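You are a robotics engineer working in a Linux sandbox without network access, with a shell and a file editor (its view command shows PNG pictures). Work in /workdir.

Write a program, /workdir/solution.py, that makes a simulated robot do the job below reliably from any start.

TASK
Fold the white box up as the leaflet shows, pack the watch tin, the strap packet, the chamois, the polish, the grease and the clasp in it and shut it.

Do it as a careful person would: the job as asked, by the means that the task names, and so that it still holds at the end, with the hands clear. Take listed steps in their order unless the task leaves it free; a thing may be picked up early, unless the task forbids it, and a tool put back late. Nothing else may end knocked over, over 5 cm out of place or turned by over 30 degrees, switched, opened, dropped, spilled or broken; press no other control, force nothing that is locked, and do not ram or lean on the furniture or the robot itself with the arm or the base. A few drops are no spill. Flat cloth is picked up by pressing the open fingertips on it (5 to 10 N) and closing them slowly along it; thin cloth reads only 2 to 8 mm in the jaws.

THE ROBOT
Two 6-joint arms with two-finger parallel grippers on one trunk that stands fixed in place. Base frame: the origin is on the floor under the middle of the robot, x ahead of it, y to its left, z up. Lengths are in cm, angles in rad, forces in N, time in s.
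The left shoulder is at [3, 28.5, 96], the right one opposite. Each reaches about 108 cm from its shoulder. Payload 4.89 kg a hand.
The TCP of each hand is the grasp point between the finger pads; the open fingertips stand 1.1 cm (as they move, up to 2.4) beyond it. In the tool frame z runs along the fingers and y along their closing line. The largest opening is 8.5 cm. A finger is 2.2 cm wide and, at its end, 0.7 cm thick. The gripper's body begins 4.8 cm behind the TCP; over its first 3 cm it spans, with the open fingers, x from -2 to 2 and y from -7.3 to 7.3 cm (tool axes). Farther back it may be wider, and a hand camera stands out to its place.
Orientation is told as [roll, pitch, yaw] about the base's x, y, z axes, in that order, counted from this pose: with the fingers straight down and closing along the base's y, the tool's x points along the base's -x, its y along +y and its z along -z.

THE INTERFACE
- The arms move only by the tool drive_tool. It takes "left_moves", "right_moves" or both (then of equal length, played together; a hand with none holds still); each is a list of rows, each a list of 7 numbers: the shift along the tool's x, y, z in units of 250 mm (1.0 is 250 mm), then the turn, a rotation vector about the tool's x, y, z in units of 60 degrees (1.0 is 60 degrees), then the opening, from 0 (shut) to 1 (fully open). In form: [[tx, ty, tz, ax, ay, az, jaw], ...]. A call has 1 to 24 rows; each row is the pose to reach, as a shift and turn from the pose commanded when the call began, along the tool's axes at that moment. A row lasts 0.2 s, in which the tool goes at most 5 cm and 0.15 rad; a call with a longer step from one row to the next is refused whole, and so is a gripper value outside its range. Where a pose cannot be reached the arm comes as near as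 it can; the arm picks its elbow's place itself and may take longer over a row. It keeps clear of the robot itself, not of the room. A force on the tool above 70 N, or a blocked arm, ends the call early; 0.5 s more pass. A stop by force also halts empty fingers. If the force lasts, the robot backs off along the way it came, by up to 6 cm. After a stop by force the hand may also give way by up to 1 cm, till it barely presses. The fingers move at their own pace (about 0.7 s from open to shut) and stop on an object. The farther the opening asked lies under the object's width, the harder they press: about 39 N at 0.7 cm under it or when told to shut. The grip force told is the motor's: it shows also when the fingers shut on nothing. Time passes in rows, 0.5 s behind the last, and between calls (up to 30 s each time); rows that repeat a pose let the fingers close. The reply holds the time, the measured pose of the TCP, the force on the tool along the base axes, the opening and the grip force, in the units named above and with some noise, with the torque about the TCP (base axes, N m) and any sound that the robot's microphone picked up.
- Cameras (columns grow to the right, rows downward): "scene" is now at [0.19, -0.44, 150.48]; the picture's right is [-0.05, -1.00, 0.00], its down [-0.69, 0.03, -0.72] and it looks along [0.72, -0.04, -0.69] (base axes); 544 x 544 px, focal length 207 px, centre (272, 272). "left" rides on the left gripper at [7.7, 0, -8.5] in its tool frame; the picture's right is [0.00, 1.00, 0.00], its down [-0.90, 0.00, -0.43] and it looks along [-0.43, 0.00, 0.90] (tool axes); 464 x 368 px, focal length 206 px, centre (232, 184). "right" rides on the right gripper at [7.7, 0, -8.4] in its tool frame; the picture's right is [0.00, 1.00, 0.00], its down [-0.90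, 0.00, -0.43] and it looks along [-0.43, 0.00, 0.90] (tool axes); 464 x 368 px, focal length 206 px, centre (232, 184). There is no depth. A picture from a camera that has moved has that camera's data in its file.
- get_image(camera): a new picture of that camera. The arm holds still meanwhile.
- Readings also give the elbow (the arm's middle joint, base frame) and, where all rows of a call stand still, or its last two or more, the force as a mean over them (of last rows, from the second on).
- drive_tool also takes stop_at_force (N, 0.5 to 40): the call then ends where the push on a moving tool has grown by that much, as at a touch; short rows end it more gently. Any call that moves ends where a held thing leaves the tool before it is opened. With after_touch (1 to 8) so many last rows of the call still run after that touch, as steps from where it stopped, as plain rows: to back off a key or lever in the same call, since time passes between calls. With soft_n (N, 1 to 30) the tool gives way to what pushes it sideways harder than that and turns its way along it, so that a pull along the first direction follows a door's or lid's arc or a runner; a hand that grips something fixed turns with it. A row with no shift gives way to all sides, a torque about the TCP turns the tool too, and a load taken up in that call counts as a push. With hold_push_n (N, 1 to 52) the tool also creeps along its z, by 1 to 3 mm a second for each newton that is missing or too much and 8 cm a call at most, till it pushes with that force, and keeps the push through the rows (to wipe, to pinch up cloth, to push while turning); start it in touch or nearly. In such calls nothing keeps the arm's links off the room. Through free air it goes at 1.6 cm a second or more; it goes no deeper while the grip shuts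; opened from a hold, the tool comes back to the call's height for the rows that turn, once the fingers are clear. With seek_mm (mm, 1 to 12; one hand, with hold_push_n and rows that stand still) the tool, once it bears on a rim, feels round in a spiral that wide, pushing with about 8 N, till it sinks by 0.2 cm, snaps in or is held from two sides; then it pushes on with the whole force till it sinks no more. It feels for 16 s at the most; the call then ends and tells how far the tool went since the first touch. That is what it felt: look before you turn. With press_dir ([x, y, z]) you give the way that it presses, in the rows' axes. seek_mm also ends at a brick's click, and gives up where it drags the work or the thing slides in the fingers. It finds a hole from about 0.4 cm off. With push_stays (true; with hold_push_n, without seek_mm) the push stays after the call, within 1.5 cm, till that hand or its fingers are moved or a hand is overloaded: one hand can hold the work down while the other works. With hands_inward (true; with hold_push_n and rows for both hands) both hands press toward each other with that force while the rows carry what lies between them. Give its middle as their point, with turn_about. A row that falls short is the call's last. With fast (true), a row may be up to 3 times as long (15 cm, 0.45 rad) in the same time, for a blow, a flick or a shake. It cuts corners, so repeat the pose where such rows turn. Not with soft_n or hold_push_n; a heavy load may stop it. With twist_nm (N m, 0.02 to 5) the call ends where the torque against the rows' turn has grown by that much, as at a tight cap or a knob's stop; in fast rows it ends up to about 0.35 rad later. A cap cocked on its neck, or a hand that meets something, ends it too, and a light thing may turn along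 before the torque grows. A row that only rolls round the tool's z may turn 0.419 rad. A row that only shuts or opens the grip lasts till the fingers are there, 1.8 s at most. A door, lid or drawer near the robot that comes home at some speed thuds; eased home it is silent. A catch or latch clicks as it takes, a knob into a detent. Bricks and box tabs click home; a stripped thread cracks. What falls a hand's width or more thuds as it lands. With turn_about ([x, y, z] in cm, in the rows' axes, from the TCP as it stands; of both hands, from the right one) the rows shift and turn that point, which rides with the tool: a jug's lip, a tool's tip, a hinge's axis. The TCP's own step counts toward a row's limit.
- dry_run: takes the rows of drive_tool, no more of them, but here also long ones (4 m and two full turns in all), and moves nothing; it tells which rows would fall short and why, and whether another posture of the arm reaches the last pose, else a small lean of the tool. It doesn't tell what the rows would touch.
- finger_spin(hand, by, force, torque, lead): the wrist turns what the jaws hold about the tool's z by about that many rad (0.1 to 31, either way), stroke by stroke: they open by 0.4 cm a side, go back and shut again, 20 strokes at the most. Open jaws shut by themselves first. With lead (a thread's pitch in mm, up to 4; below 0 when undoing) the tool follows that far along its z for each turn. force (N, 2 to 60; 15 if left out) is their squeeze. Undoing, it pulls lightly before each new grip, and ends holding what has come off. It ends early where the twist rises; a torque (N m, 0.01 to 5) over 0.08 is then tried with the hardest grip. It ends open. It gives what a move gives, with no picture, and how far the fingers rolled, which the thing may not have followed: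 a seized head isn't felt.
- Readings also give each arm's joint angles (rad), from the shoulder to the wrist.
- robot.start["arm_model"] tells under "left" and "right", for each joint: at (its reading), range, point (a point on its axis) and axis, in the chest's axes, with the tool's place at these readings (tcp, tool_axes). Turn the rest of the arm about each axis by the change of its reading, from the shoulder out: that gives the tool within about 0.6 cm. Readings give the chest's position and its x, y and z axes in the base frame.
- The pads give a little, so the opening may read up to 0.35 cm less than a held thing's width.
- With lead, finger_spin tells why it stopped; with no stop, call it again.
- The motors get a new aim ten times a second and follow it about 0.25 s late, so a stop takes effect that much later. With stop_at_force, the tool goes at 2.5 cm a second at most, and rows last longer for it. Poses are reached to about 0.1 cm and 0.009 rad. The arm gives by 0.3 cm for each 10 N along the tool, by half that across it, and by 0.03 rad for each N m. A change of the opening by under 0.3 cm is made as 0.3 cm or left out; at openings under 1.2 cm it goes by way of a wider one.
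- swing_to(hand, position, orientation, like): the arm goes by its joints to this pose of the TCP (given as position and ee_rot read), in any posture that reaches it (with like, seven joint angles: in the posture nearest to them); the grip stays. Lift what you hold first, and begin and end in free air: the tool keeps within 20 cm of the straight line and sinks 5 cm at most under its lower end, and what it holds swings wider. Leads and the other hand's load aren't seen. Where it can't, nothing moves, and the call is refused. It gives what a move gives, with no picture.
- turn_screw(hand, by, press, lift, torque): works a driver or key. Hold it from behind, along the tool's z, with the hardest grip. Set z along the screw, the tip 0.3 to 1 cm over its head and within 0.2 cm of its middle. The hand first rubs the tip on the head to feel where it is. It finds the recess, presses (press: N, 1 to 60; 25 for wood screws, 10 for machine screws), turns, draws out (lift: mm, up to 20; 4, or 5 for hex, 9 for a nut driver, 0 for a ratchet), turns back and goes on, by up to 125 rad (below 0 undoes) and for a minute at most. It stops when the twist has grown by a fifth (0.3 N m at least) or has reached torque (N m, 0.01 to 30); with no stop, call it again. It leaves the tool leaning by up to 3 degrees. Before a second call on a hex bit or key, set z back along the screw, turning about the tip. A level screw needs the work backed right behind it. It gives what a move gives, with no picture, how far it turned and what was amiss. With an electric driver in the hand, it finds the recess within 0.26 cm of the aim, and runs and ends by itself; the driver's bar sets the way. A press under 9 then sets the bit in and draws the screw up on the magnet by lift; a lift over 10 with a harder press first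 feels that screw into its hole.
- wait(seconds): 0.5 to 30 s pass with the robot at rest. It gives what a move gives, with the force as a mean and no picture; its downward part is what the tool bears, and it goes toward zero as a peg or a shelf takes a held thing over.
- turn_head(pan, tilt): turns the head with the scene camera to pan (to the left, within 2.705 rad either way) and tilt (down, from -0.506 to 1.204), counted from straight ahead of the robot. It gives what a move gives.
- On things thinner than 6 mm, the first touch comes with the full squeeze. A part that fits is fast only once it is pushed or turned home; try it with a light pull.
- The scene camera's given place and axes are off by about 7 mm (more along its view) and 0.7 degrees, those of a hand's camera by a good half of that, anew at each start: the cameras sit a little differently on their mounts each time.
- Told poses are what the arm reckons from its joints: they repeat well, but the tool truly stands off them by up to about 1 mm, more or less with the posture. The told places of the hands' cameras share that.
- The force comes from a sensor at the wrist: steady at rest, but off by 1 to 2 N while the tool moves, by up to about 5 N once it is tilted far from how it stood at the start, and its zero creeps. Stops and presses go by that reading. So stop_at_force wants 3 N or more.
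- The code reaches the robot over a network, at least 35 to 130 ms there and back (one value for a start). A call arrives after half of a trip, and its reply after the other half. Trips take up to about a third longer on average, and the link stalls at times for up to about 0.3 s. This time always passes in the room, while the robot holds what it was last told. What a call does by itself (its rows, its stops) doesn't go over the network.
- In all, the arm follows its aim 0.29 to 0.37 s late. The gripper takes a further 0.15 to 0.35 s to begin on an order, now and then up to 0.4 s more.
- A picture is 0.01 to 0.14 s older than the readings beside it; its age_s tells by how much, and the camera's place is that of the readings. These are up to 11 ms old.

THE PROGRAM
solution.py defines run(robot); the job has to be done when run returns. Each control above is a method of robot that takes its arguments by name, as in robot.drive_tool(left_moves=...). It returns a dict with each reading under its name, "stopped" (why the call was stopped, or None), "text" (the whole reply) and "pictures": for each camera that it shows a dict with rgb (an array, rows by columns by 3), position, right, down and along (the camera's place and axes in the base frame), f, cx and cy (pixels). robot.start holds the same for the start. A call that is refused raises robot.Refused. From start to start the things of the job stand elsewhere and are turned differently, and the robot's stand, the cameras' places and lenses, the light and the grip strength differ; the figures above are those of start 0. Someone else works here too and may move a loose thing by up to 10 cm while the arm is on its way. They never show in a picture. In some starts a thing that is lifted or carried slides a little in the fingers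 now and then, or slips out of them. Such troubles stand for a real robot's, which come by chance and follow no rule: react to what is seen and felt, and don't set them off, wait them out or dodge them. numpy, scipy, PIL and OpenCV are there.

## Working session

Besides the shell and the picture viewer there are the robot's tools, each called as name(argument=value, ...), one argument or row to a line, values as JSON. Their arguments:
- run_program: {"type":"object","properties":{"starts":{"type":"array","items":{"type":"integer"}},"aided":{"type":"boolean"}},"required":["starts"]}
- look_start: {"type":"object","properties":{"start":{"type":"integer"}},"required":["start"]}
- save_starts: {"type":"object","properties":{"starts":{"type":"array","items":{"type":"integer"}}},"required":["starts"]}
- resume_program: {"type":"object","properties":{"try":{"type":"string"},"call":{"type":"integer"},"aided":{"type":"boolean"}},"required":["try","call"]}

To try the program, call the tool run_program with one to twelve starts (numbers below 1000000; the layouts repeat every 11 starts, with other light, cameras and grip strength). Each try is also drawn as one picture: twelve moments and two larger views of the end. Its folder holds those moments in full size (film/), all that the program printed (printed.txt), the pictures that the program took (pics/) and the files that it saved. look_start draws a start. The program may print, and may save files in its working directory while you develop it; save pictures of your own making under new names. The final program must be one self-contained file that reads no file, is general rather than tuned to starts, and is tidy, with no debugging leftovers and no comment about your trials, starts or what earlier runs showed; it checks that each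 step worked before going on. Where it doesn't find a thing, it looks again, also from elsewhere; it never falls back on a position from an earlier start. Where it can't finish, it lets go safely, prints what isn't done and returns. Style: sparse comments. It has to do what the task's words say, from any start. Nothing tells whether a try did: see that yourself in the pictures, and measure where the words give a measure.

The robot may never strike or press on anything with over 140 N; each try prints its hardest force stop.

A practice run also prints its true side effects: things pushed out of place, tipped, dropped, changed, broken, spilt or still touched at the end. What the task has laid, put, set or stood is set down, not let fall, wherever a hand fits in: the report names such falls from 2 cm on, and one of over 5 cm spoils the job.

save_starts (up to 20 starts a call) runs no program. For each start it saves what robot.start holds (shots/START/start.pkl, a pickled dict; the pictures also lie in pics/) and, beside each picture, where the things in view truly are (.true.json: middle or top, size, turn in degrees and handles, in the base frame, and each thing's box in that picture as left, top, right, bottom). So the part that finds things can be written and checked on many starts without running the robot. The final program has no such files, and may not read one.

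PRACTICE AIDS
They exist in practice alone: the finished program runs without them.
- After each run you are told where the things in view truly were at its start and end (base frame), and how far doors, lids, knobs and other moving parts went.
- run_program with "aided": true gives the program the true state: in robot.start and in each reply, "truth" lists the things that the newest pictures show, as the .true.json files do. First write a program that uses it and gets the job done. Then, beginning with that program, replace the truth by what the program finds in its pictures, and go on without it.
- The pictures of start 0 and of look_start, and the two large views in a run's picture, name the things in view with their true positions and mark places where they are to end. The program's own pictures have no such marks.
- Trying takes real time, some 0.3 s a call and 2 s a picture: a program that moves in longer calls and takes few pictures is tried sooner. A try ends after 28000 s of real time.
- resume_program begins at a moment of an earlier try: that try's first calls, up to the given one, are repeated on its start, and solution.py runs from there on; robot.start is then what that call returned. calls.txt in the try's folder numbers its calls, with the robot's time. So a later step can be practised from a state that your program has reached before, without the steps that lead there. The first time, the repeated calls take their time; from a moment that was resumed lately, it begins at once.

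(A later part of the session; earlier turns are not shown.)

```bash
cd /workdir; cat src/c_sight.py
```

```text
def sample(image, px):
    """The image's values at the pixel positions px."""
    px = np.asarray(px, np.float32)
    values = cv2.remap(image, px.reshape(len(px), -1, 2), None, cv2.INTER_LINEAR, borderValue=0)
    return values.reshape(px.shape[:-1] + image.shape[2:])


def fill(mask, corners):
    cv2.fillConvexPoly(mask, cv2.convexHull(np.int32(np.clip(corners, -2000, 4000) * 16)), 1, shift=4)


def disc(radius):
    return cv2.getStructuringElement(cv2.MORPH_ELLIPSE, (2 * int(radius) + 1,) * 2)


def ramp(x, zero, one):
    return np.clip((x - zero) / (one - zero), 0, 1)


def rim_samples():
    """Points along the panels' outlines: the panel's number, the point and the outline's normal."""
    samples = []
    for number, panel in enumerate(PANELS.values()):
        corners = np.array([(*p, 0) for p in panel[3]])
        for a, b in zip(corners, np.roll(corners, 1, axis=0)):
            normal = np.cross(unit(b - a), Z)
            normal *= np.sign(normal @ (a - corners.mean(axis=0)))
            n = int(norm(b - a) / 0.6)
            samples += [(number, a + (b - a) * (k + 1) / (n + 1), normal) for k in range(n)]
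    return [np.array(column) for column in zip(*samples)]


RIM_PANEL, RIM_POINT, RIM_NORMAL = rim_samples()
Edges = namedtuple('Edges', 'panel point px normal')


class Camera:
    """mount corrects a camera's told place (cm) and axes (degrees) and tells how far bright things
    bleed outward (pixels). wood is the colour in which it shows the table."""

    def __init__(self):
        self.mount, self.wood = np.zeros(7), None


class View:
    """A picture, with the robot's own parts masked out and its tints counted from the table's."""

    def __init__(self, picture, camera, balls):
        rgb = np.asarray(picture['rgb'], np.float32)
        self.place, self.mount = np.array(picture['position']), camera.mount
        self.axes = np.column_stack([picture[k] for k in ('right', 'down', 'along')])
        self.f, self.centre = picture['f'], np.array([picture['cx'], picture['cy']]) - 0.5
        self.free = np.ones(rgb.shape[:2], np.float32)
        for ball in balls:
            self.hide(ball)
        light = np.log(cv2.GaussianBlur(rgb, (0, 0), 0.7) + 5)
        if camera.wood is None:
            camera.wood = np.median(light[np.abs(light[..., 0] - light[..., 2] - 0.55) < 0.25], axis=0)
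        red, green, blue = cv2.split(light - camera.wood)
        self.red, self.yellow, self.light = red - green, green - blue, green
        self.white = rgb[..., 2] - cv2.GaussianBlur(rgb[..., 0] - rgb[..., 2], (0, 0), 0.5).clip(0)
        self.slope = np.dstack(np.gradient(blue)[::-1]) * self.free[..., None]
        self.brown = ramp(red - blue, -0.27, -0.15) * self.free
        self.pale = ramp(blue, -0.25, 0.1) * (self.free - self.brown)

    def lettered(self):
        """Where something pale has edges in all directions, as print has."""
        gx, gy = cv2.split(self.slope * (self.free - self.brown)[..., None])
        xx, xy, yy = (cv2.GaussianBlur(product, (0, 0), 3) for product in (gx * gx, gx * gy, gy * gy))
        weakest = np.sqrt(np.maximum(0, (xx + yy) / 2 - np.hypot((xx - yy) / 2, xy)))
        return self.pale * ramp(self.light, -0.3, 0.1) * ramp(weakest, 0.01, 0.03)

    def hide(self, ball):
        to = ball[:3] - self.place
        if norm(to) > ball[3] + 1.5:
            ring = np.array([(cos(a), sin(a), 0) for a in range(0, 360, 30)]) @ frame(to, U + V + Z).T
            seen = (to + ring * ball[3] / np.sqrt(1 - (ball[3] / norm(to)) ** 2)) @ self.axes
            if seen[:, 2].max() > 1:
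                cover = np.zeros(self.free.shape, np.uint8)
                fill(cover, seen[:, :2] / np.maximum(seen[:, 2:], 0.5) * self.f + self.centre)
                self.free[cover > 0] = 0

    def project(self, points):
        seen = (points - self.place - self.axes @ self.mount[:3]) @ self.axes @ rot(self.mount[3:6])
        return seen[..., :2] / np.maximum(seen[..., 2:], 0.5) * self.f + self.centre

    def on_plane(self, points, z):
        """Where the lines of sight through the points meet the height z."""
        return self.place + (points - self.place) * ((z - self.place[2]) / (points[:, 2:] - self.place[2]))

    def outline(self, box):
        """Where the outline of the box's white faces should show. The card's cut edges are brown."""
        R, t = box.placements()
        face = CARD * (np.einsum('ki,ki->k', self.place - t, R[:, :, 2]) > CARD / 2)
        mask = np.zeros(np.multiply(self.free.shape, 2), np.uint8)
        for corners, top in zip(box.solids(), face > 0):
            fill(mask, self.project(np.split(corners, 2)[int(top)]) * 2)
        point = RIM_POINT + np.outer(face[RIM_PANEL], Z)
        px, along, out = (self.project(box.locate(RIM_PANEL, point + 0.05 * d))
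                          for d in (0, np.cross(RIM_NORMAL, Z), RIM_NORMAL))
        normal = (along - px)[:, ::-1] * [1, -1]
        normal *= np.sign(np.sum(normal * (out - px), axis=1, keepdims=True)) / (norm(normal, axis=1, keepdims=True) + 1e-9)
        across = px[:, None] + normal[:, None] * np.array([-4, -2, 1.2, 4.5])[:, None]
        keep = (sample(mask, across * 2) == [1, 1, 0, 0]).all(axis=1) & (sample(self.free, across) > 0.99).all(axis=1)
        return Edges(RIM_PANEL[keep], point[keep], px[keep], normal[keep])

    def match(self, box, reach):
        """The outline's points, moved to the nearest steps from card to something darker, and which have one."""
        edges = self.outline(box)
        if len(edges.px) < 2:
            return edges, np.zeros(len(edges.px), bool)
        offsets = np.arange(-reach - 3, reach + 3.1, 0.5)
        line = edges.px[:, None] + edges.normal[:, None] * offsets[:, None]
        along = edges.normal[:, None, ::-1] * [1, -1]
        white = sum(sample(self.white, line + along * k) for k in (-1, 0, 1)) / 3
        inside, outside = np.minimum(white[:, :-12], white[:, 2:-10]), np.maximum(white[:, 12:], white[:, 10:-2])
        good = (inside - outside > 0.2 * inside) & (sample(self.pale, line)[:, :-12] > 0.5)
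        good &= sample(self.free, line)[:, 12:] > 0.99
        slope = white[:, 3:-7] - white[:, 7:-3]
        strength = slope[:, 1:-1] * good * (slope[:, 1:-1] >= np.maximum(slope[:, :-2], slope[:, 2:]))
        rows, best = np.arange(len(white)), strength.argmax(axis=1)
        before, at, after = (slope[rows, best + k] for k in range(3))
        shift = offsets[best + 6] + 0.25 * (after - before) / np.maximum(2 * at - before - after, 1e-3)
        return edges._replace(px=edges.px + edges.normal * shift[:, None]), strength[rows, best] > 0

    def misfit(self, box, edges):
        seen = self.project(box.locate(edges.panel, edges.point))
        return np.sum((edges.px - seen) * edges.normal, axis=1) - self.mount[6]

    def contrast(self, box):
        """How much of the outline has card inside it and table outside, less that which has table inside."""
        edges = self.outline(box)
        if len(edges.px) < 2:
            return 0
        line = edges.px[:, None] + edges.normal[:, None] * np.array([-5, -2.5, 2.5, 5])[:, None]
        return np.sum(sample(self.pale, line) @ [1, 1, -1, -1] + sample(self.brown, line) @ [-2.5, -1.5, 1, 1])

    def rim_score(self, box, panel):
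        """How much of the panel's upper rim lies along edges in the picture."""
        mine = RIM_PANEL == list(PANELS).index(panel)
        a, b = (box.locate(RIM_PANEL[mine], RIM_POINT[mine] + Z * CARD / 2 + k * np.cross(RIM_NORMAL[mine], Z))
                for k in (-0.3, 0.3))
        height, a, b = a[:, 2] - box.state['z'], self.project(a), self.project(b)
        length = norm(b - a, axis=1) + 1e-9
        along = (b - a) / length[:, None]
        normal = along[:, ::-1] * [1, -1]
        slope = sample(self.slope, (a + b)[:, None] / 2 + normal[:, None] * np.linspace(-1.5, 1.5, 5)[:, None])
        across, lengthwise = (np.abs(np.einsum('kij,kj->ki', slope, d)) for d in (normal, along))
        weight = (height > 0.4 * height.max()) * np.minimum(length / 3, 1)
        return np.tanh(np.maximum(across - 2 * lengthwise, 0).mean(axis=1) / 0.05) @ weight


PLACE = dict(x=3, y=3, yaw=5)
MOUNT_DOUBT = np.array([0.4, 0.4, 0.4, 0.4, 0.4, 0.4, 0.2])


def fit(box, views, doubt, mounts=(), reaches=(9, 5, 3, 2)):
    """Refines the entries of the box's state that doubt names, and the given camera mounts, so that
    the outline meets the pictures' edges. Returns the share of the outline that does."""
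    names = list(doubt)
    spread = np.concatenate([[doubt[k] for k in names]] + [MOUNT_DOUBT] * len(mounts))
    prior = np.concatenate([[box.state[k] for k in names]] + [np.zeros(7)] * len(mounts))
    values = np.concatenate([prior[:len(names)], *mounts])

    def misfit(values):
        box.state.update(zip(names, values))
        for mount, new in zip(mounts, values[len(names):].reshape(-1, 7)):
            mount[:] = new
        return np.concatenate([view.misfit(box, edges) for view, (edges, _) in zip(views, matches)])

    for reach in reaches:
        matches = [view.match(box, reach) for view in views]
        found = np.concatenate([ok for _, ok in matches])
        J = np.column_stack([misfit(values + d) for d in np.eye(len(values)) * 0.01])
        error = misfit(values)
        J, step = (J - error[:, None]) / 0.01, np.zeros(len(values))
        for scale in (1, 0.5, 0.3, 0.25, 0.25):
            weight = found / (1 + ((error + J @ step) / (scale * reach)) ** 2) ** 2
            step = -np.linalg.solve(J.T * weight @ J + np.diag(spread ** -2.0),
                                    J.T * weight @ error + (values - prior) / spread ** 2)
        values = values + step
        error = misfit(values)
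    return np.sum(found & (np.abs(error) < 1)) / max(len(error), 60)


def measure(box, views, panel, angles):
    """Sets the panel to that of the angles at which it shows best, with a bias for the expected ones."""
    def score(a):
        bias = 1 + 0.7 * ramp(abs(a - box.state[panel]), 45, 20)
        return bias * sum(view.rim_score(box.changed({panel: a}), panel) for view in views)

    box.state[panel] = max(angles, key=score)


def measure_lid(box, views):
    choices = [dict(back=back, lid=lid) for back in range(0, 96, 5) for lid in range(0, 101, 5)
               if -50 < back - lid < 70]
    box.state |= max(choices, key=lambda angles: sum(v.contrast(box.changed(angles)) for v in views))


class Grid:
    """A square patch of a level plane."""

    def __init__(self, middle, half, cell):
        self.cell, self.corner = cell, np.subtract(middle[:2], half)
        steps = np.arange(0, 2 * half + cell / 2, cell)
        self.points = np.stack(np.meshgrid(self.corner[0] + steps, self.corner[1] + steps, middle[2]), -1)[:, :, 0]

    def px(self, points):
        return (np.asarray(points)[..., :2] - self.corner) / self.cell

    def lay(self, view, image):
        return sample(image, view.project(self.points))

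    def mean(self, views, image):
        """The mean of the views' images, each counting by how sharply it shows the place."""
        total = weights = 0
        for view in views:
            to = view.place - self.points
            weight = self.lay(view, view.free) * (to[..., 2] / norm(to, axis=2) ** 2 * 40) ** 4
            total, weights = total + weight * self.lay(view, image(view)), weights + weight
        return np.float32(total / (weights + 1e-6))

    def mask(self, solids):
        mask = np.zeros(self.points.shape[:2], np.uint8)
        for corners in solids:
            fill(mask, self.px(corners))
        return mask


def search(box, views, turns, radius):
    """Moves the box to where its outline shows best, within the radius, and tells how well."""
    ground, patch = Grid(box.origin, radius + 45, 0.5), Grid(box.origin, 45, 0.5)
    groups = [[view] for view in views] if any(box.state[name] for name in PANELS) else [views]
    evidence = [ground.mean(group, lambda v: v.pale - v.brown) for group in groups]
    best = -np.inf
    for turn in turns:
        solids, score = box.changed(dict(yaw=box.state['yaw'] + turn)).solids(), 0
        for group, seen in zip(groups, evidence):
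            mask = patch.mask(group[0].on_plane(corners, box.state['z']) for corners in solids)
            band = 2.0 * mask - cv2.erode(mask, disc(3)) - cv2.dilate(mask, disc(3))
            score += cv2.matchTemplate(seen, np.float32(band), cv2.TM_CCORR)
        _, top, _, at = cv2.minMaxLoc(score)
        if top > best:
            best, move = top, dict(zip(('x', 'y', 'yaw'), (*np.multiply(at, 0.5) - radius, turn)))
    box.state.update({k: box.state[k] + by for k, by in move.items()})
    return best
```

```bash
cd /workdir; cat src/d_fold.py
```

```text
WORKING_LID = 44, 34


def outward(a):
    """The direction of a panel of the box's front that is folded up by a."""
    return np.array([0, -cos(a), sin(a)])


def backward(a):
    return np.array([0, cos(a), sin(a)])


def on_inner_wall(front, rolled, r, top_most=75):
    """The point of the inner wall's outside at r from its crease."""
    crease = [0, -HALF_V, CARD / 2] + WALL * outward(front) + TOP * outward(front + min(rolled, top_most))
    return crease + r * outward(front + rolled) - CARD / 2 * outward(front + rolled + 90)


def on_lid(back, lid, r, inward=0, u=0):
    crease = [u, HALF_V, CARD / 2] + WALL * backward(back)
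    return crease + r * backward(back + lid) + inward * backward(back + lid + 90)


class Folder:
    """The hand motions that fold the box. The card springs back, so each crease is overbent."""

    def __init__(self, rig, box):
        self.rig, self.box = rig, box

    def touch_floor(self, s, u, v, lean):
        R = frame(-Z * cos(lean) + s * V * sin(lean), -s * V)
        self.rig.go(s, self.box.at([u, v, 10], R), self.box.at([u, v, 1.8], R, step=3))
        if self.rig.go(s, self.box.at([u, v, -0.8], R, step=0.3), stop_at_force=4):
            raise Failed('the fingers did not meet the card')

    def hold_floor(self, s, u, v, lean=15):
        self.touch_floor(s, u, v, lean)
        self.rig.press(s, 26, 5, push_stays=True)

    def drag(self, s, by):
        self.touch_floor(s, 0, 1, 15)
        self.rig.go(s, *[self.rig.shifted(s, 0)] * 3, self.rig.shifted(s, by * 1.08, step=0.8), hold_push_n=8)
        self.rig.rise(s, 10)

    def carry(self, s, stations):
        """Takes the box by its raised side s and slides it through the stations."""
        rig, box, a = self.rig, self.box, self.box.state['side', s]
        up, root = s * U * cos(a) + Z * sin(a), np.array([s * HALF_U, 4, CARD / 2])
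        R = box.frame(-up, -V)
        rig.go(s, box.at(root + up * 9, R, 3.4), box.at(root + up * 2, R, 3.4, 2))
        rig.grip(s, 0)
        if rig.gap(s) > 0.12:
            p, R = box.local(rig.aim[s].p), box.axes.T @ R
            ways = [Way(at.world(p + Z * 0.25), at.axes @ R) for at in stations]
            rig.go(s, *ways, ways[-1], Way(stations[-1].world(p)))
            box.state |= stations[-1].state
        rig.grip(s, 2.55)
        rig.go(s, rig.shifted(s, -7 * rig.aim[s].R[:, 2], step=3))

    def fold_side(self, s, v):
        """A fingertip comes up under the side at v, where it overhangs the table, and lays it over."""
        box = self.box

        def behind(a, step=1.4):
            lean, r = np.clip((150 - a) * 0.6, 0, 30), np.interp(a, [60, 110], [3.7, 4.2])
            p = [s * (HALF_U + r * cos(a) + 0.15 * sin(a)), np.interp(a, [50, 120], [v, 1.5]),
                 0.15 + r * sin(a) - 0.15 * cos(a)]
            return box.at(p, box.frame(-Z * cos(lean) - s * U * sin(lean), s * U), step=step, edge=-1.1)

        R = behind(0).R
        under = [box.at([s * u, v, z], R, step=step, edge=-1.1)
                 for u, z, step in ((17, 9, 4.5), (17, 1, 4.5), (16.5, -1.5, 1.5), (15.3, -2, 1), (14.2, -1, 1))]
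        self.rig.go(s, *under, *map(behind, range(0, 131, 10)), *[behind(a, 1) for a in np.linspace(135, 172, 7)])
        self.rig.go(s, *map(behind, (160, 150, 140, 130, 120, 110, 100, 93, 86, 79, 72, 60)),
                    box.at([s * 14.5, 1.5, 10], R))

    def fold_ear(self, s, e):
        """The inner finger sweeps the ear round, then the jaws close on it and the side."""
        box, out, along = self.box, s * U, e * V
        R, gap = box.frame(-Z, -V), 1.2 if e > 0 else 2.2

        def sweep(a, clear=0):
            p = [s * (HALF_U + 0.3), e * 8.2, 2] + 3.6 * (along * cos(a) - out * sin(a))
            p += (0.15 + clear) * (out * cos(a) + along * sin(a))
            return p + out * (3.8 + 0.38 * np.clip(3 * cos(a), -1, 1)) + along * 1.1 * np.clip(3 * sin(a), -1, 1)

        pinch = np.array([s * (HALF_U + 0.15 - gap / 2), e * 5.2, 2])
        self.rig.go(s, box.at(sweep(-50, 1.5) + Z * 7, R, 6.8), box.at(sweep(-50, 1.5), R, 6.8),
                    *[box.at(sweep(a), R, 6.8, 1.8) for a in np.linspace(-50, 135, 12)],
                    box.at(pinch + out * 0.5, R, 5.3, 1), *[box.at(pinch, R, gap, 1)] * 4)
        self.rig.go(s, *[box.at(pinch + out * 0.3, R, 3.8, 1)] * 2, box.at(pinch + out * 0.3 + Z * 7, R, 3.8, 2))

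    def brace(self, s):
        """One finger presses the floor down while the other keeps the side upright."""
        R = self.box.frame(-Z * cos(20) - V * sin(20), -V)
        self.rig.go(s, *[self.box.at([s * u, 5.5, z], R, 7, step, -1.1)
                         for u, z, step in ((8.75, 9, 4.5), (8.75, 1.2, 2), (6.95, 1, 0.6), (6.95, 0.4, 0.3))])
        self.rig.press(s, 35, push_stays=True)

    def unbrace(self, s):
        out = self.box.axes @ U * s * 0.6
        self.rig.go(s, self.rig.shifted(s, out + Z * 1.8, step=1), self.rig.shifted(s, out + Z * 10))
        self.rig.sync(s)

    def roll_wall(self, s):
        """One finger raises the front wall and tips its top over while the other keeps the side
        upright. Then the jaws turn across the wall and close on it, which folds the inner wall down."""
        box = self.box

        def spread(p, swing, tilt, gap=OPEN, step=1, pitch=0, on_side=False):
            flat = np.array([s * cos(swing), sin(swing), 0])
            y, z = flat * cos(tilt) - Z * sin(tilt), -Z * cos(tilt) - flat * sin(tilt)
            x = np.array([s * sin(swing), -cos(swing), 0])
            p = np.array(p, float)
            if on_side:
                p[0] = s * (HALF_U + 0.15 + 1.1 * abs(sin(swing))) - y[0] * (gap + 0.38)
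            return box.at(p + y * (gap / 2 + 0.38), box.frame(z * cos(pitch) - x * sin(pitch), x), gap, step)

        def pusher(front, rolled, r, tilt):
            return on_inner_wall(front, rolled, r) + [s * 6.6, -1.15, 0.38 * sin(tilt)]

        ways = [spread([s * 6.6, v, z], 0, 0, step=step, pitch=30)
                for v, z, step in ((-22.5, 9, 4.5), (-22.5, -2, 3), (-19.2, -1.9, 1))]
        for f in np.linspace(0, 1, 11):
            p = pusher(80 * f, 0, 3.3, 0) - Z * 0.55 * (1 - f)
            ways.append(spread(p, 38 * f, 36 * f, step=1.6, pitch=30 - 15 * f))
        p = pusher(90, 0, 3, 36)
        self.rig.go(s, *ways, spread(p, 38, 36, pitch=15))
        self.rig.go(s, spread(p, 38, 36, step=0.4, pitch=15, on_side=True))

        ways = []
        for rolled in range(10, 81, 10):
            p = pusher(90, rolled, np.interp(rolled, [0, 30, 60, 80], [3, 3.8, 4.3, 5]), 25)
            tilt, rest = np.degrees(np.arcsin(np.clip((p[2] - 3.4) / 8.9, 0.1, 0.62))), max(0, 1 - rolled / 60)
            ways.append(spread(p, 38 * rest, tilt, step=0.4, pitch=15 * rest, on_side=True))
        self.rig.go(s, *ways)
        p = np.array([s * (HALF_U + 0.05 - 8.88 * cos(tilt)), p[1] + 0.1, p[2] - 0.2])
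        self.rig.go(s, spread(p, 0, tilt, step=0.3), *[spread(p, a, -6) for a in (0, -30, -60, -90)],
                    spread(p, -90, 15))

        def astride(rolled):
            inside = on_inner_wall(90, rolled, np.interp(rolled, [80, 130, 180], [4.2, 3.3, 2.6]), 65) + U * p[0]
            across = inside - [p[0], -HALF_V - 0.2, np.interp(rolled, [90, 140], [3.4, 2.5])]
            tilt = np.degrees(np.arcsin(unit(across)[2]))
            return spread(inside + unit(across) * 0.38, -90, tilt, norm(across), 0.3)

        self.rig.go(s, *[astride(82)] * 4)
        for first, last in ((85, 120), (125, 150), (155, 165), (170, 180)):
            self.rig.go(s, *[astride(a)._replace(jaw=astride(a + 5).jaw) for a in range(first, last + 1, 5)])

    def seat_tabs(self, s):
        """The jaws steer the tabs over their slots and let go; the palm then pushes them home."""
        rig, box = self.rig, self.box
        R = box.frame(-Z * cos(55) - s * U * sin(55), -s * U)
        rig.heard = ''
        for v in (-8.05, -7.85, -8.25):
            rig.go(s, box.at([s * 0.4, v, 2.8], R, 1.36, 0.3))
            for force, jaw in ((8, 1.36), (8, 0.4), (22, 0.4), (25, 1.36), (42, 1.36), (52, 1.36)):
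                if rig.heard.count('click') < 2:
                    rig.press(s, force, jaw=jaw)
            if 'click' in rig.heard:
                break
        rig.go(s, box.at([0, -8.3, 3.6], R, 2.1, 0.6))
        rig.rise(s, 6)

    def hold_front_top(self, s, force):
        box, R = self.box, self.box.frame(-Z * cos(62) + V * sin(62), -V)
        self.rig.go(s, box.at([-s * 2, -8.15, 9], R), box.at([-s * 2, -8.15, 5.6], R, 0, 1.5, 1.1))
        self.rig.press(s, force, 7, push_stays=True)

    def lid_finger(self, s, p, slope, u, clear=0):
        """A fingertip from side s behind the point p of the lid."""
        behind = backward(slope - 90) * (0.15 + 0.8 * sin(slope) + clear)
        under = np.interp(slope, [0, 60, 100], [2.6, 1.6, 0]) * max(0, cos(slope))
        R = self.box.frame(-Z * cos(40) - s * U * sin(40), s * U)
        return self.box.at(p + s * u * U + behind - Z * under, R, 0, 3)

    def lid_stroke(self, s, slope, r=None):
        r = r or np.interp(slope, [40, 160], [11.5, 9.5])
        back = min(90, slope * 0.7)
        return self.lid_finger(s, on_lid(back, slope - back, r), slope, 11.5)

    def pinch_front(self, s):
        box, R = self.box, self.box.frame(-Z, -s * U)
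        p = np.array([s * 2, -8.29, 1.8])
        self.rig.go(s, box.at(p + Z * 6, R, 3), box.at(p, R, 3, 2))
        self.rig.go(s, box.at(p, R, 0.85))
        self.rig.grip(s, 0)
        self.expect_card(s, 3)

    def expect_card(self, s, layers=1):
        if abs(self.rig.gap(s) - layers * CARD) > 0.1 + 0.08 * layers:
            raise Failed(f'the {NAME[s]} hand did not get hold of the card')

    def lift_lid(self, s, advance):
        """Hand s, on the front wall, tips the box so that the other can get under the lid, and then
        moves the box farther onto the table."""
        rig, box, other, held = self.rig, self.box, -s, self.rig.aim[s]
        pivot = np.array([0, -8.8, 0])

        def carried(tilt, dv, dz=0.4):
            Q = rot(box.axes @ U * tilt)
            return Way(box.world(pivot + [0, dv, dz]) + Q @ (held.p - box.world(pivot)), Q @ held.R, 0, 2)

        p = pivot + Z * 0.4 + 30.25 * backward(15)
        beside = self.lid_finger(other, p, 15, 16.5, 1.5)
        rig.go(other, box.at([other * 19, 19, 12], beside.R))
        rig.go(s, carried(0, 0), carried(15, 0))
        rig.go(other, beside, self.lid_finger(other, p, 15, 12.3, 1.5))
        paths = {s: [], other: []}
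        for f in np.linspace(0, 1, 22)[1:]:
            tilt = 15 * (1 - f)
            p = pivot + [0, advance * f, 0.4] + 17.45 * backward(tilt) + WALL * backward(tilt + 72 * f)
            paths[s].append(carried(tilt, advance * f))
            paths[other].append(self.lid_finger(other, p + 8 * backward(tilt + 100 * f), tilt + 100 * f, 12.3 - f))
        rig.move(paths)
        rig.go(s, carried(0, advance, 0))
        box.state['x'], box.state['y'], _ = box.world(V * advance)
        rig.go(other, *[self.lid_stroke(other, a, 8) for a in range(90, 29, -10)], self.lid_stroke(other, 22))
        rig.grip(s, 3)
        rig.rise(s, 7)

    def crease_lid(self, s):
        """Bends the back wall and the lid well forward, so that they stay up."""
        self.rig.go(s, *[self.lid_stroke(s, a) for a in range(30, 161, 10)])
        self.rig.go(s, *[self.lid_stroke(s, a) for a in range(150, 59, -10)],
                    self.box.at([s * 20, 17, 15], self.rig.aim[s].R))

    def catch_lid(self, s, r, u):
        """Waypoints that bring the open jaws round the resting lid's edge, r up from its hinge."""
        back, lid = self.box.state['back'], self.box.state['lid']
        z = -unit(s * U + 0.4 * backward(back + lid + 90) + 0.35 * backward(back + lid))
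        R = self.box.frame(z, -backward(back + lid))
        return [self.box.at(on_lid(back, lid, r, u=s * u) - z * away, R, 6.8, step) for away, step in ((9, 4.5), (0, 2))]

    def bend_flap(self, s):
        box, back, lid = self.box, *WORKING_LID

        def pinch(bent, eased=0, jaw=0, away=0, step=2):
            runs = backward(back + lid - 2 * eased + bent)
            z = -unit(runs + 1.3 * s * U)
            p = on_lid(back - eased, lid - eased, LID, u=s * 5) + runs * 2 - z * away
            return box.at(p, box.frame(z, s * U - runs), jaw, step)

        self.rig.go(s, *self.catch_lid(s, LID + 2, 5.3), pinch(0, 0, 6.8, step=1))
        self.rig.go(s, *[pinch(0, jaw=0.85)] * 4, *[pinch(0)] * 3)
        self.expect_card(s)
        self.rig.go(s, *[pinch(a, a / 7) for a in range(10, 121, 10)])
        self.rig.go(s, *[pinch(a, (a - 77) / 2.4) for a in range(110, 59, -10)], *[pinch(60, -7, 3.8)] * 3,
                    pinch(60, -4, 3.8, 8, 3))

    def fold_wings(self):
        """Each wing is bent, pressed flat on the lid and set upright while the other hand holds the lid."""
        rig, box, back, lid = self.rig, self.box, *WORKING_LID

        def pinch(s, bent, jaw=0, away=0, step=2):
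            runs = s * U * cos(bent) + backward(back + lid + 90) * sin(bent)
            z = -backward(back + lid) * cos(44) - runs * sin(44)
            return box.at(on_lid(back, lid, 8, u=s * 9.7) + runs * 1.9 - z * away, box.frame(z, runs), jaw, step)

        def clamp(s, u, outer, inner, step=1, r=8.5):
            p = on_lid(back, lid, r, (outer + inner) / 2, s * u)
            return box.at(p, pinch(s, 0).R, inner - outer, step, -1.1)

        def beside(s, way):
            return way._replace(p=way.p + box.axes @ [s * 11, -5, 5], step=4.5)

        rig.move({s: [*self.catch_lid(s, 9, 10.3), pinch(s, 0, 6.8, step=1)] for s in NAME})
        rig.move({s: [pinch(s, 0, 0.85)] * 4 + [pinch(s, 0)] * 3 for s in NAME})
        for s in NAME:
            self.expect_card(s)
            rig.go(s, *[pinch(s, a) for a in np.linspace(8, 108, 14)])
            rig.go(s, *[pinch(s, a) for a in np.linspace(100, 58, 6)], *[pinch(s, 58, 2.55)] * 3,
                   pinch(s, 58, 2.55, 5, 3), clamp(s, 15.5, -2, 2.1, 3, 11), clamp(s, 13, -2, 2.1, 3))
            rig.go(s, clamp(s, 9.2, -2, 2.3, 0.7), clamp(s, 8.8, -0.7, 2.3, 0.7), clamp(s, 7.5, -0.3, 2.3, 0.7))
            rig.go(s, clamp(s, 7, -0.2, 1.7), clamp(s, 6.6, -0.2, 1), *[clamp(s, 6.4, 0.1, 0.1)] * (5 if s < 0 else 20))
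        for s in NAME:
            eased = ((6.4, 1.4), (6.4, 1.4), (6.5, 2.6), (6.7, 3.6), (7, 4.6), (7.5, 5.5), (10, 5.5))
            rig.go(s, *[clamp(s, u, -0.3, inner) for u, inner in eased], clamp(s, 13, -0.5, 5.5, 2),
                   clamp(s, 15, -0.5, 5.5, 3, 11))
            rig.go(s, pinch(s, 93, 4.7, 7, 3), pinch(s, 93, 4.7), *[pinch(s, 93, 0.85)] * 3, *[pinch(s, 93)] * 3)
        rig.move({s: [pinch(s, 93, 2.55)] * 4 + [pinch(s, 93, 2.55, 7, 3), beside(s, pinch(s, 93, 2.55, 7))]
                  for s in NAME})

    def shut_lid(self, s):
        """Hand s holds the box, then tucks the flap in. The other stands the back wall up, which takes
        the wings inside, and keeps it upright with one finger while its second finger lowers the lid."""
        rig, box, other, u = self.rig, self.box, -s, -s * 8.3

        def push(back, lid, gap=0, roll=0, clear=0, out=0, r=7, step=1.2):
            p = on_lid(back, lid, r, -0.15 - clear, u + other * out)
            p += backward(-roll) * (gap / 2 + 0.75 * np.clip((180 - back - lid - roll) / 30, 0, 1))
            return box.at(p, box.frame(-backward(90 - roll) * cos(42) + s * U * sin(42), -s * U), gap, step, 1.1)

        def corner(lid, clear=0, behind=0):
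            span = [0, HALF_V + 0.2 + behind, 3.3 + clear] - on_lid(90, lid, 7, -0.15 - clear)
            return push(90, lid, norm(span), np.degrees(np.arctan2(-span[2], span[1])), clear)

        def finger(u, v, z, step, edge=0):
            return box.at([u, v, z], box.frame(-Z * cos(8) + V * sin(8), -V), 0, step, edge)

        def on_flap(bent, dv=0, step=0.6):
            end = on_lid(90, 65, LID) + FLAP * backward(155 + bent)
            return finger(u * 0.75, end[1] - 0.25 + dv, max(5.35, end[2] - 1), step, -1.1)

        back, lid = box.state['back'] - 5, box.state['lid'] - 5
        rig.go(other, push(back, lid, clear=2, out=12, r=8, step=4.5), push(back, lid, clear=2, out=4, step=3),
               push(back, lid, clear=2))
        self.hold_front_top(s, 25)
        rig.go(other, *[push(b, 24.5) for b in (40, 55, 70, 82, 91)])
        opening = ((26, 2, 8), (28, 4, 16), (30, 6, 24), (36, 8, 30), (45, 8.4, 33), (55, 8.2, 35))
        rig.go(other, *[push(91, *step) for step in opening], *[corner(65)] * 2)
        rig.go(s, rig.shifted(s, box.axes @ [0, -0.3, 1.3], step=1), rig.shifted(s, box.axes @ [0, -5, 2], step=2),
               on_flap(60, -3, 2), on_flap(55, -0.5))
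        rig.sync(s)
        rig.go(s, *map(on_flap, range(60, 106, 9)))
        rig.move({s: [finger(u * 0.75, -7.35, z, 2, -1.1) for z in (6, 5.5, 5.35, 5.35, 5.35, 5.35)],
                  other: [corner(a) for a in (68, 71, 74, 77, 80, 82)]})
        rig.go(s, finger(u * 0.75, -9.5, 6, 1), finger(u * 0.5, -9.5, 10, 2), finger(0, -6.3, 9.5, 2),
               finger(0, -6.3, 4.85, 0.6))
        rig.go(other, corner(82, 0.5, 0.5), Way(corner(82, 4, 1).p + box.axes @ [other * 12, 0, 6], step=4))
        rig.rise(s, 10)
```

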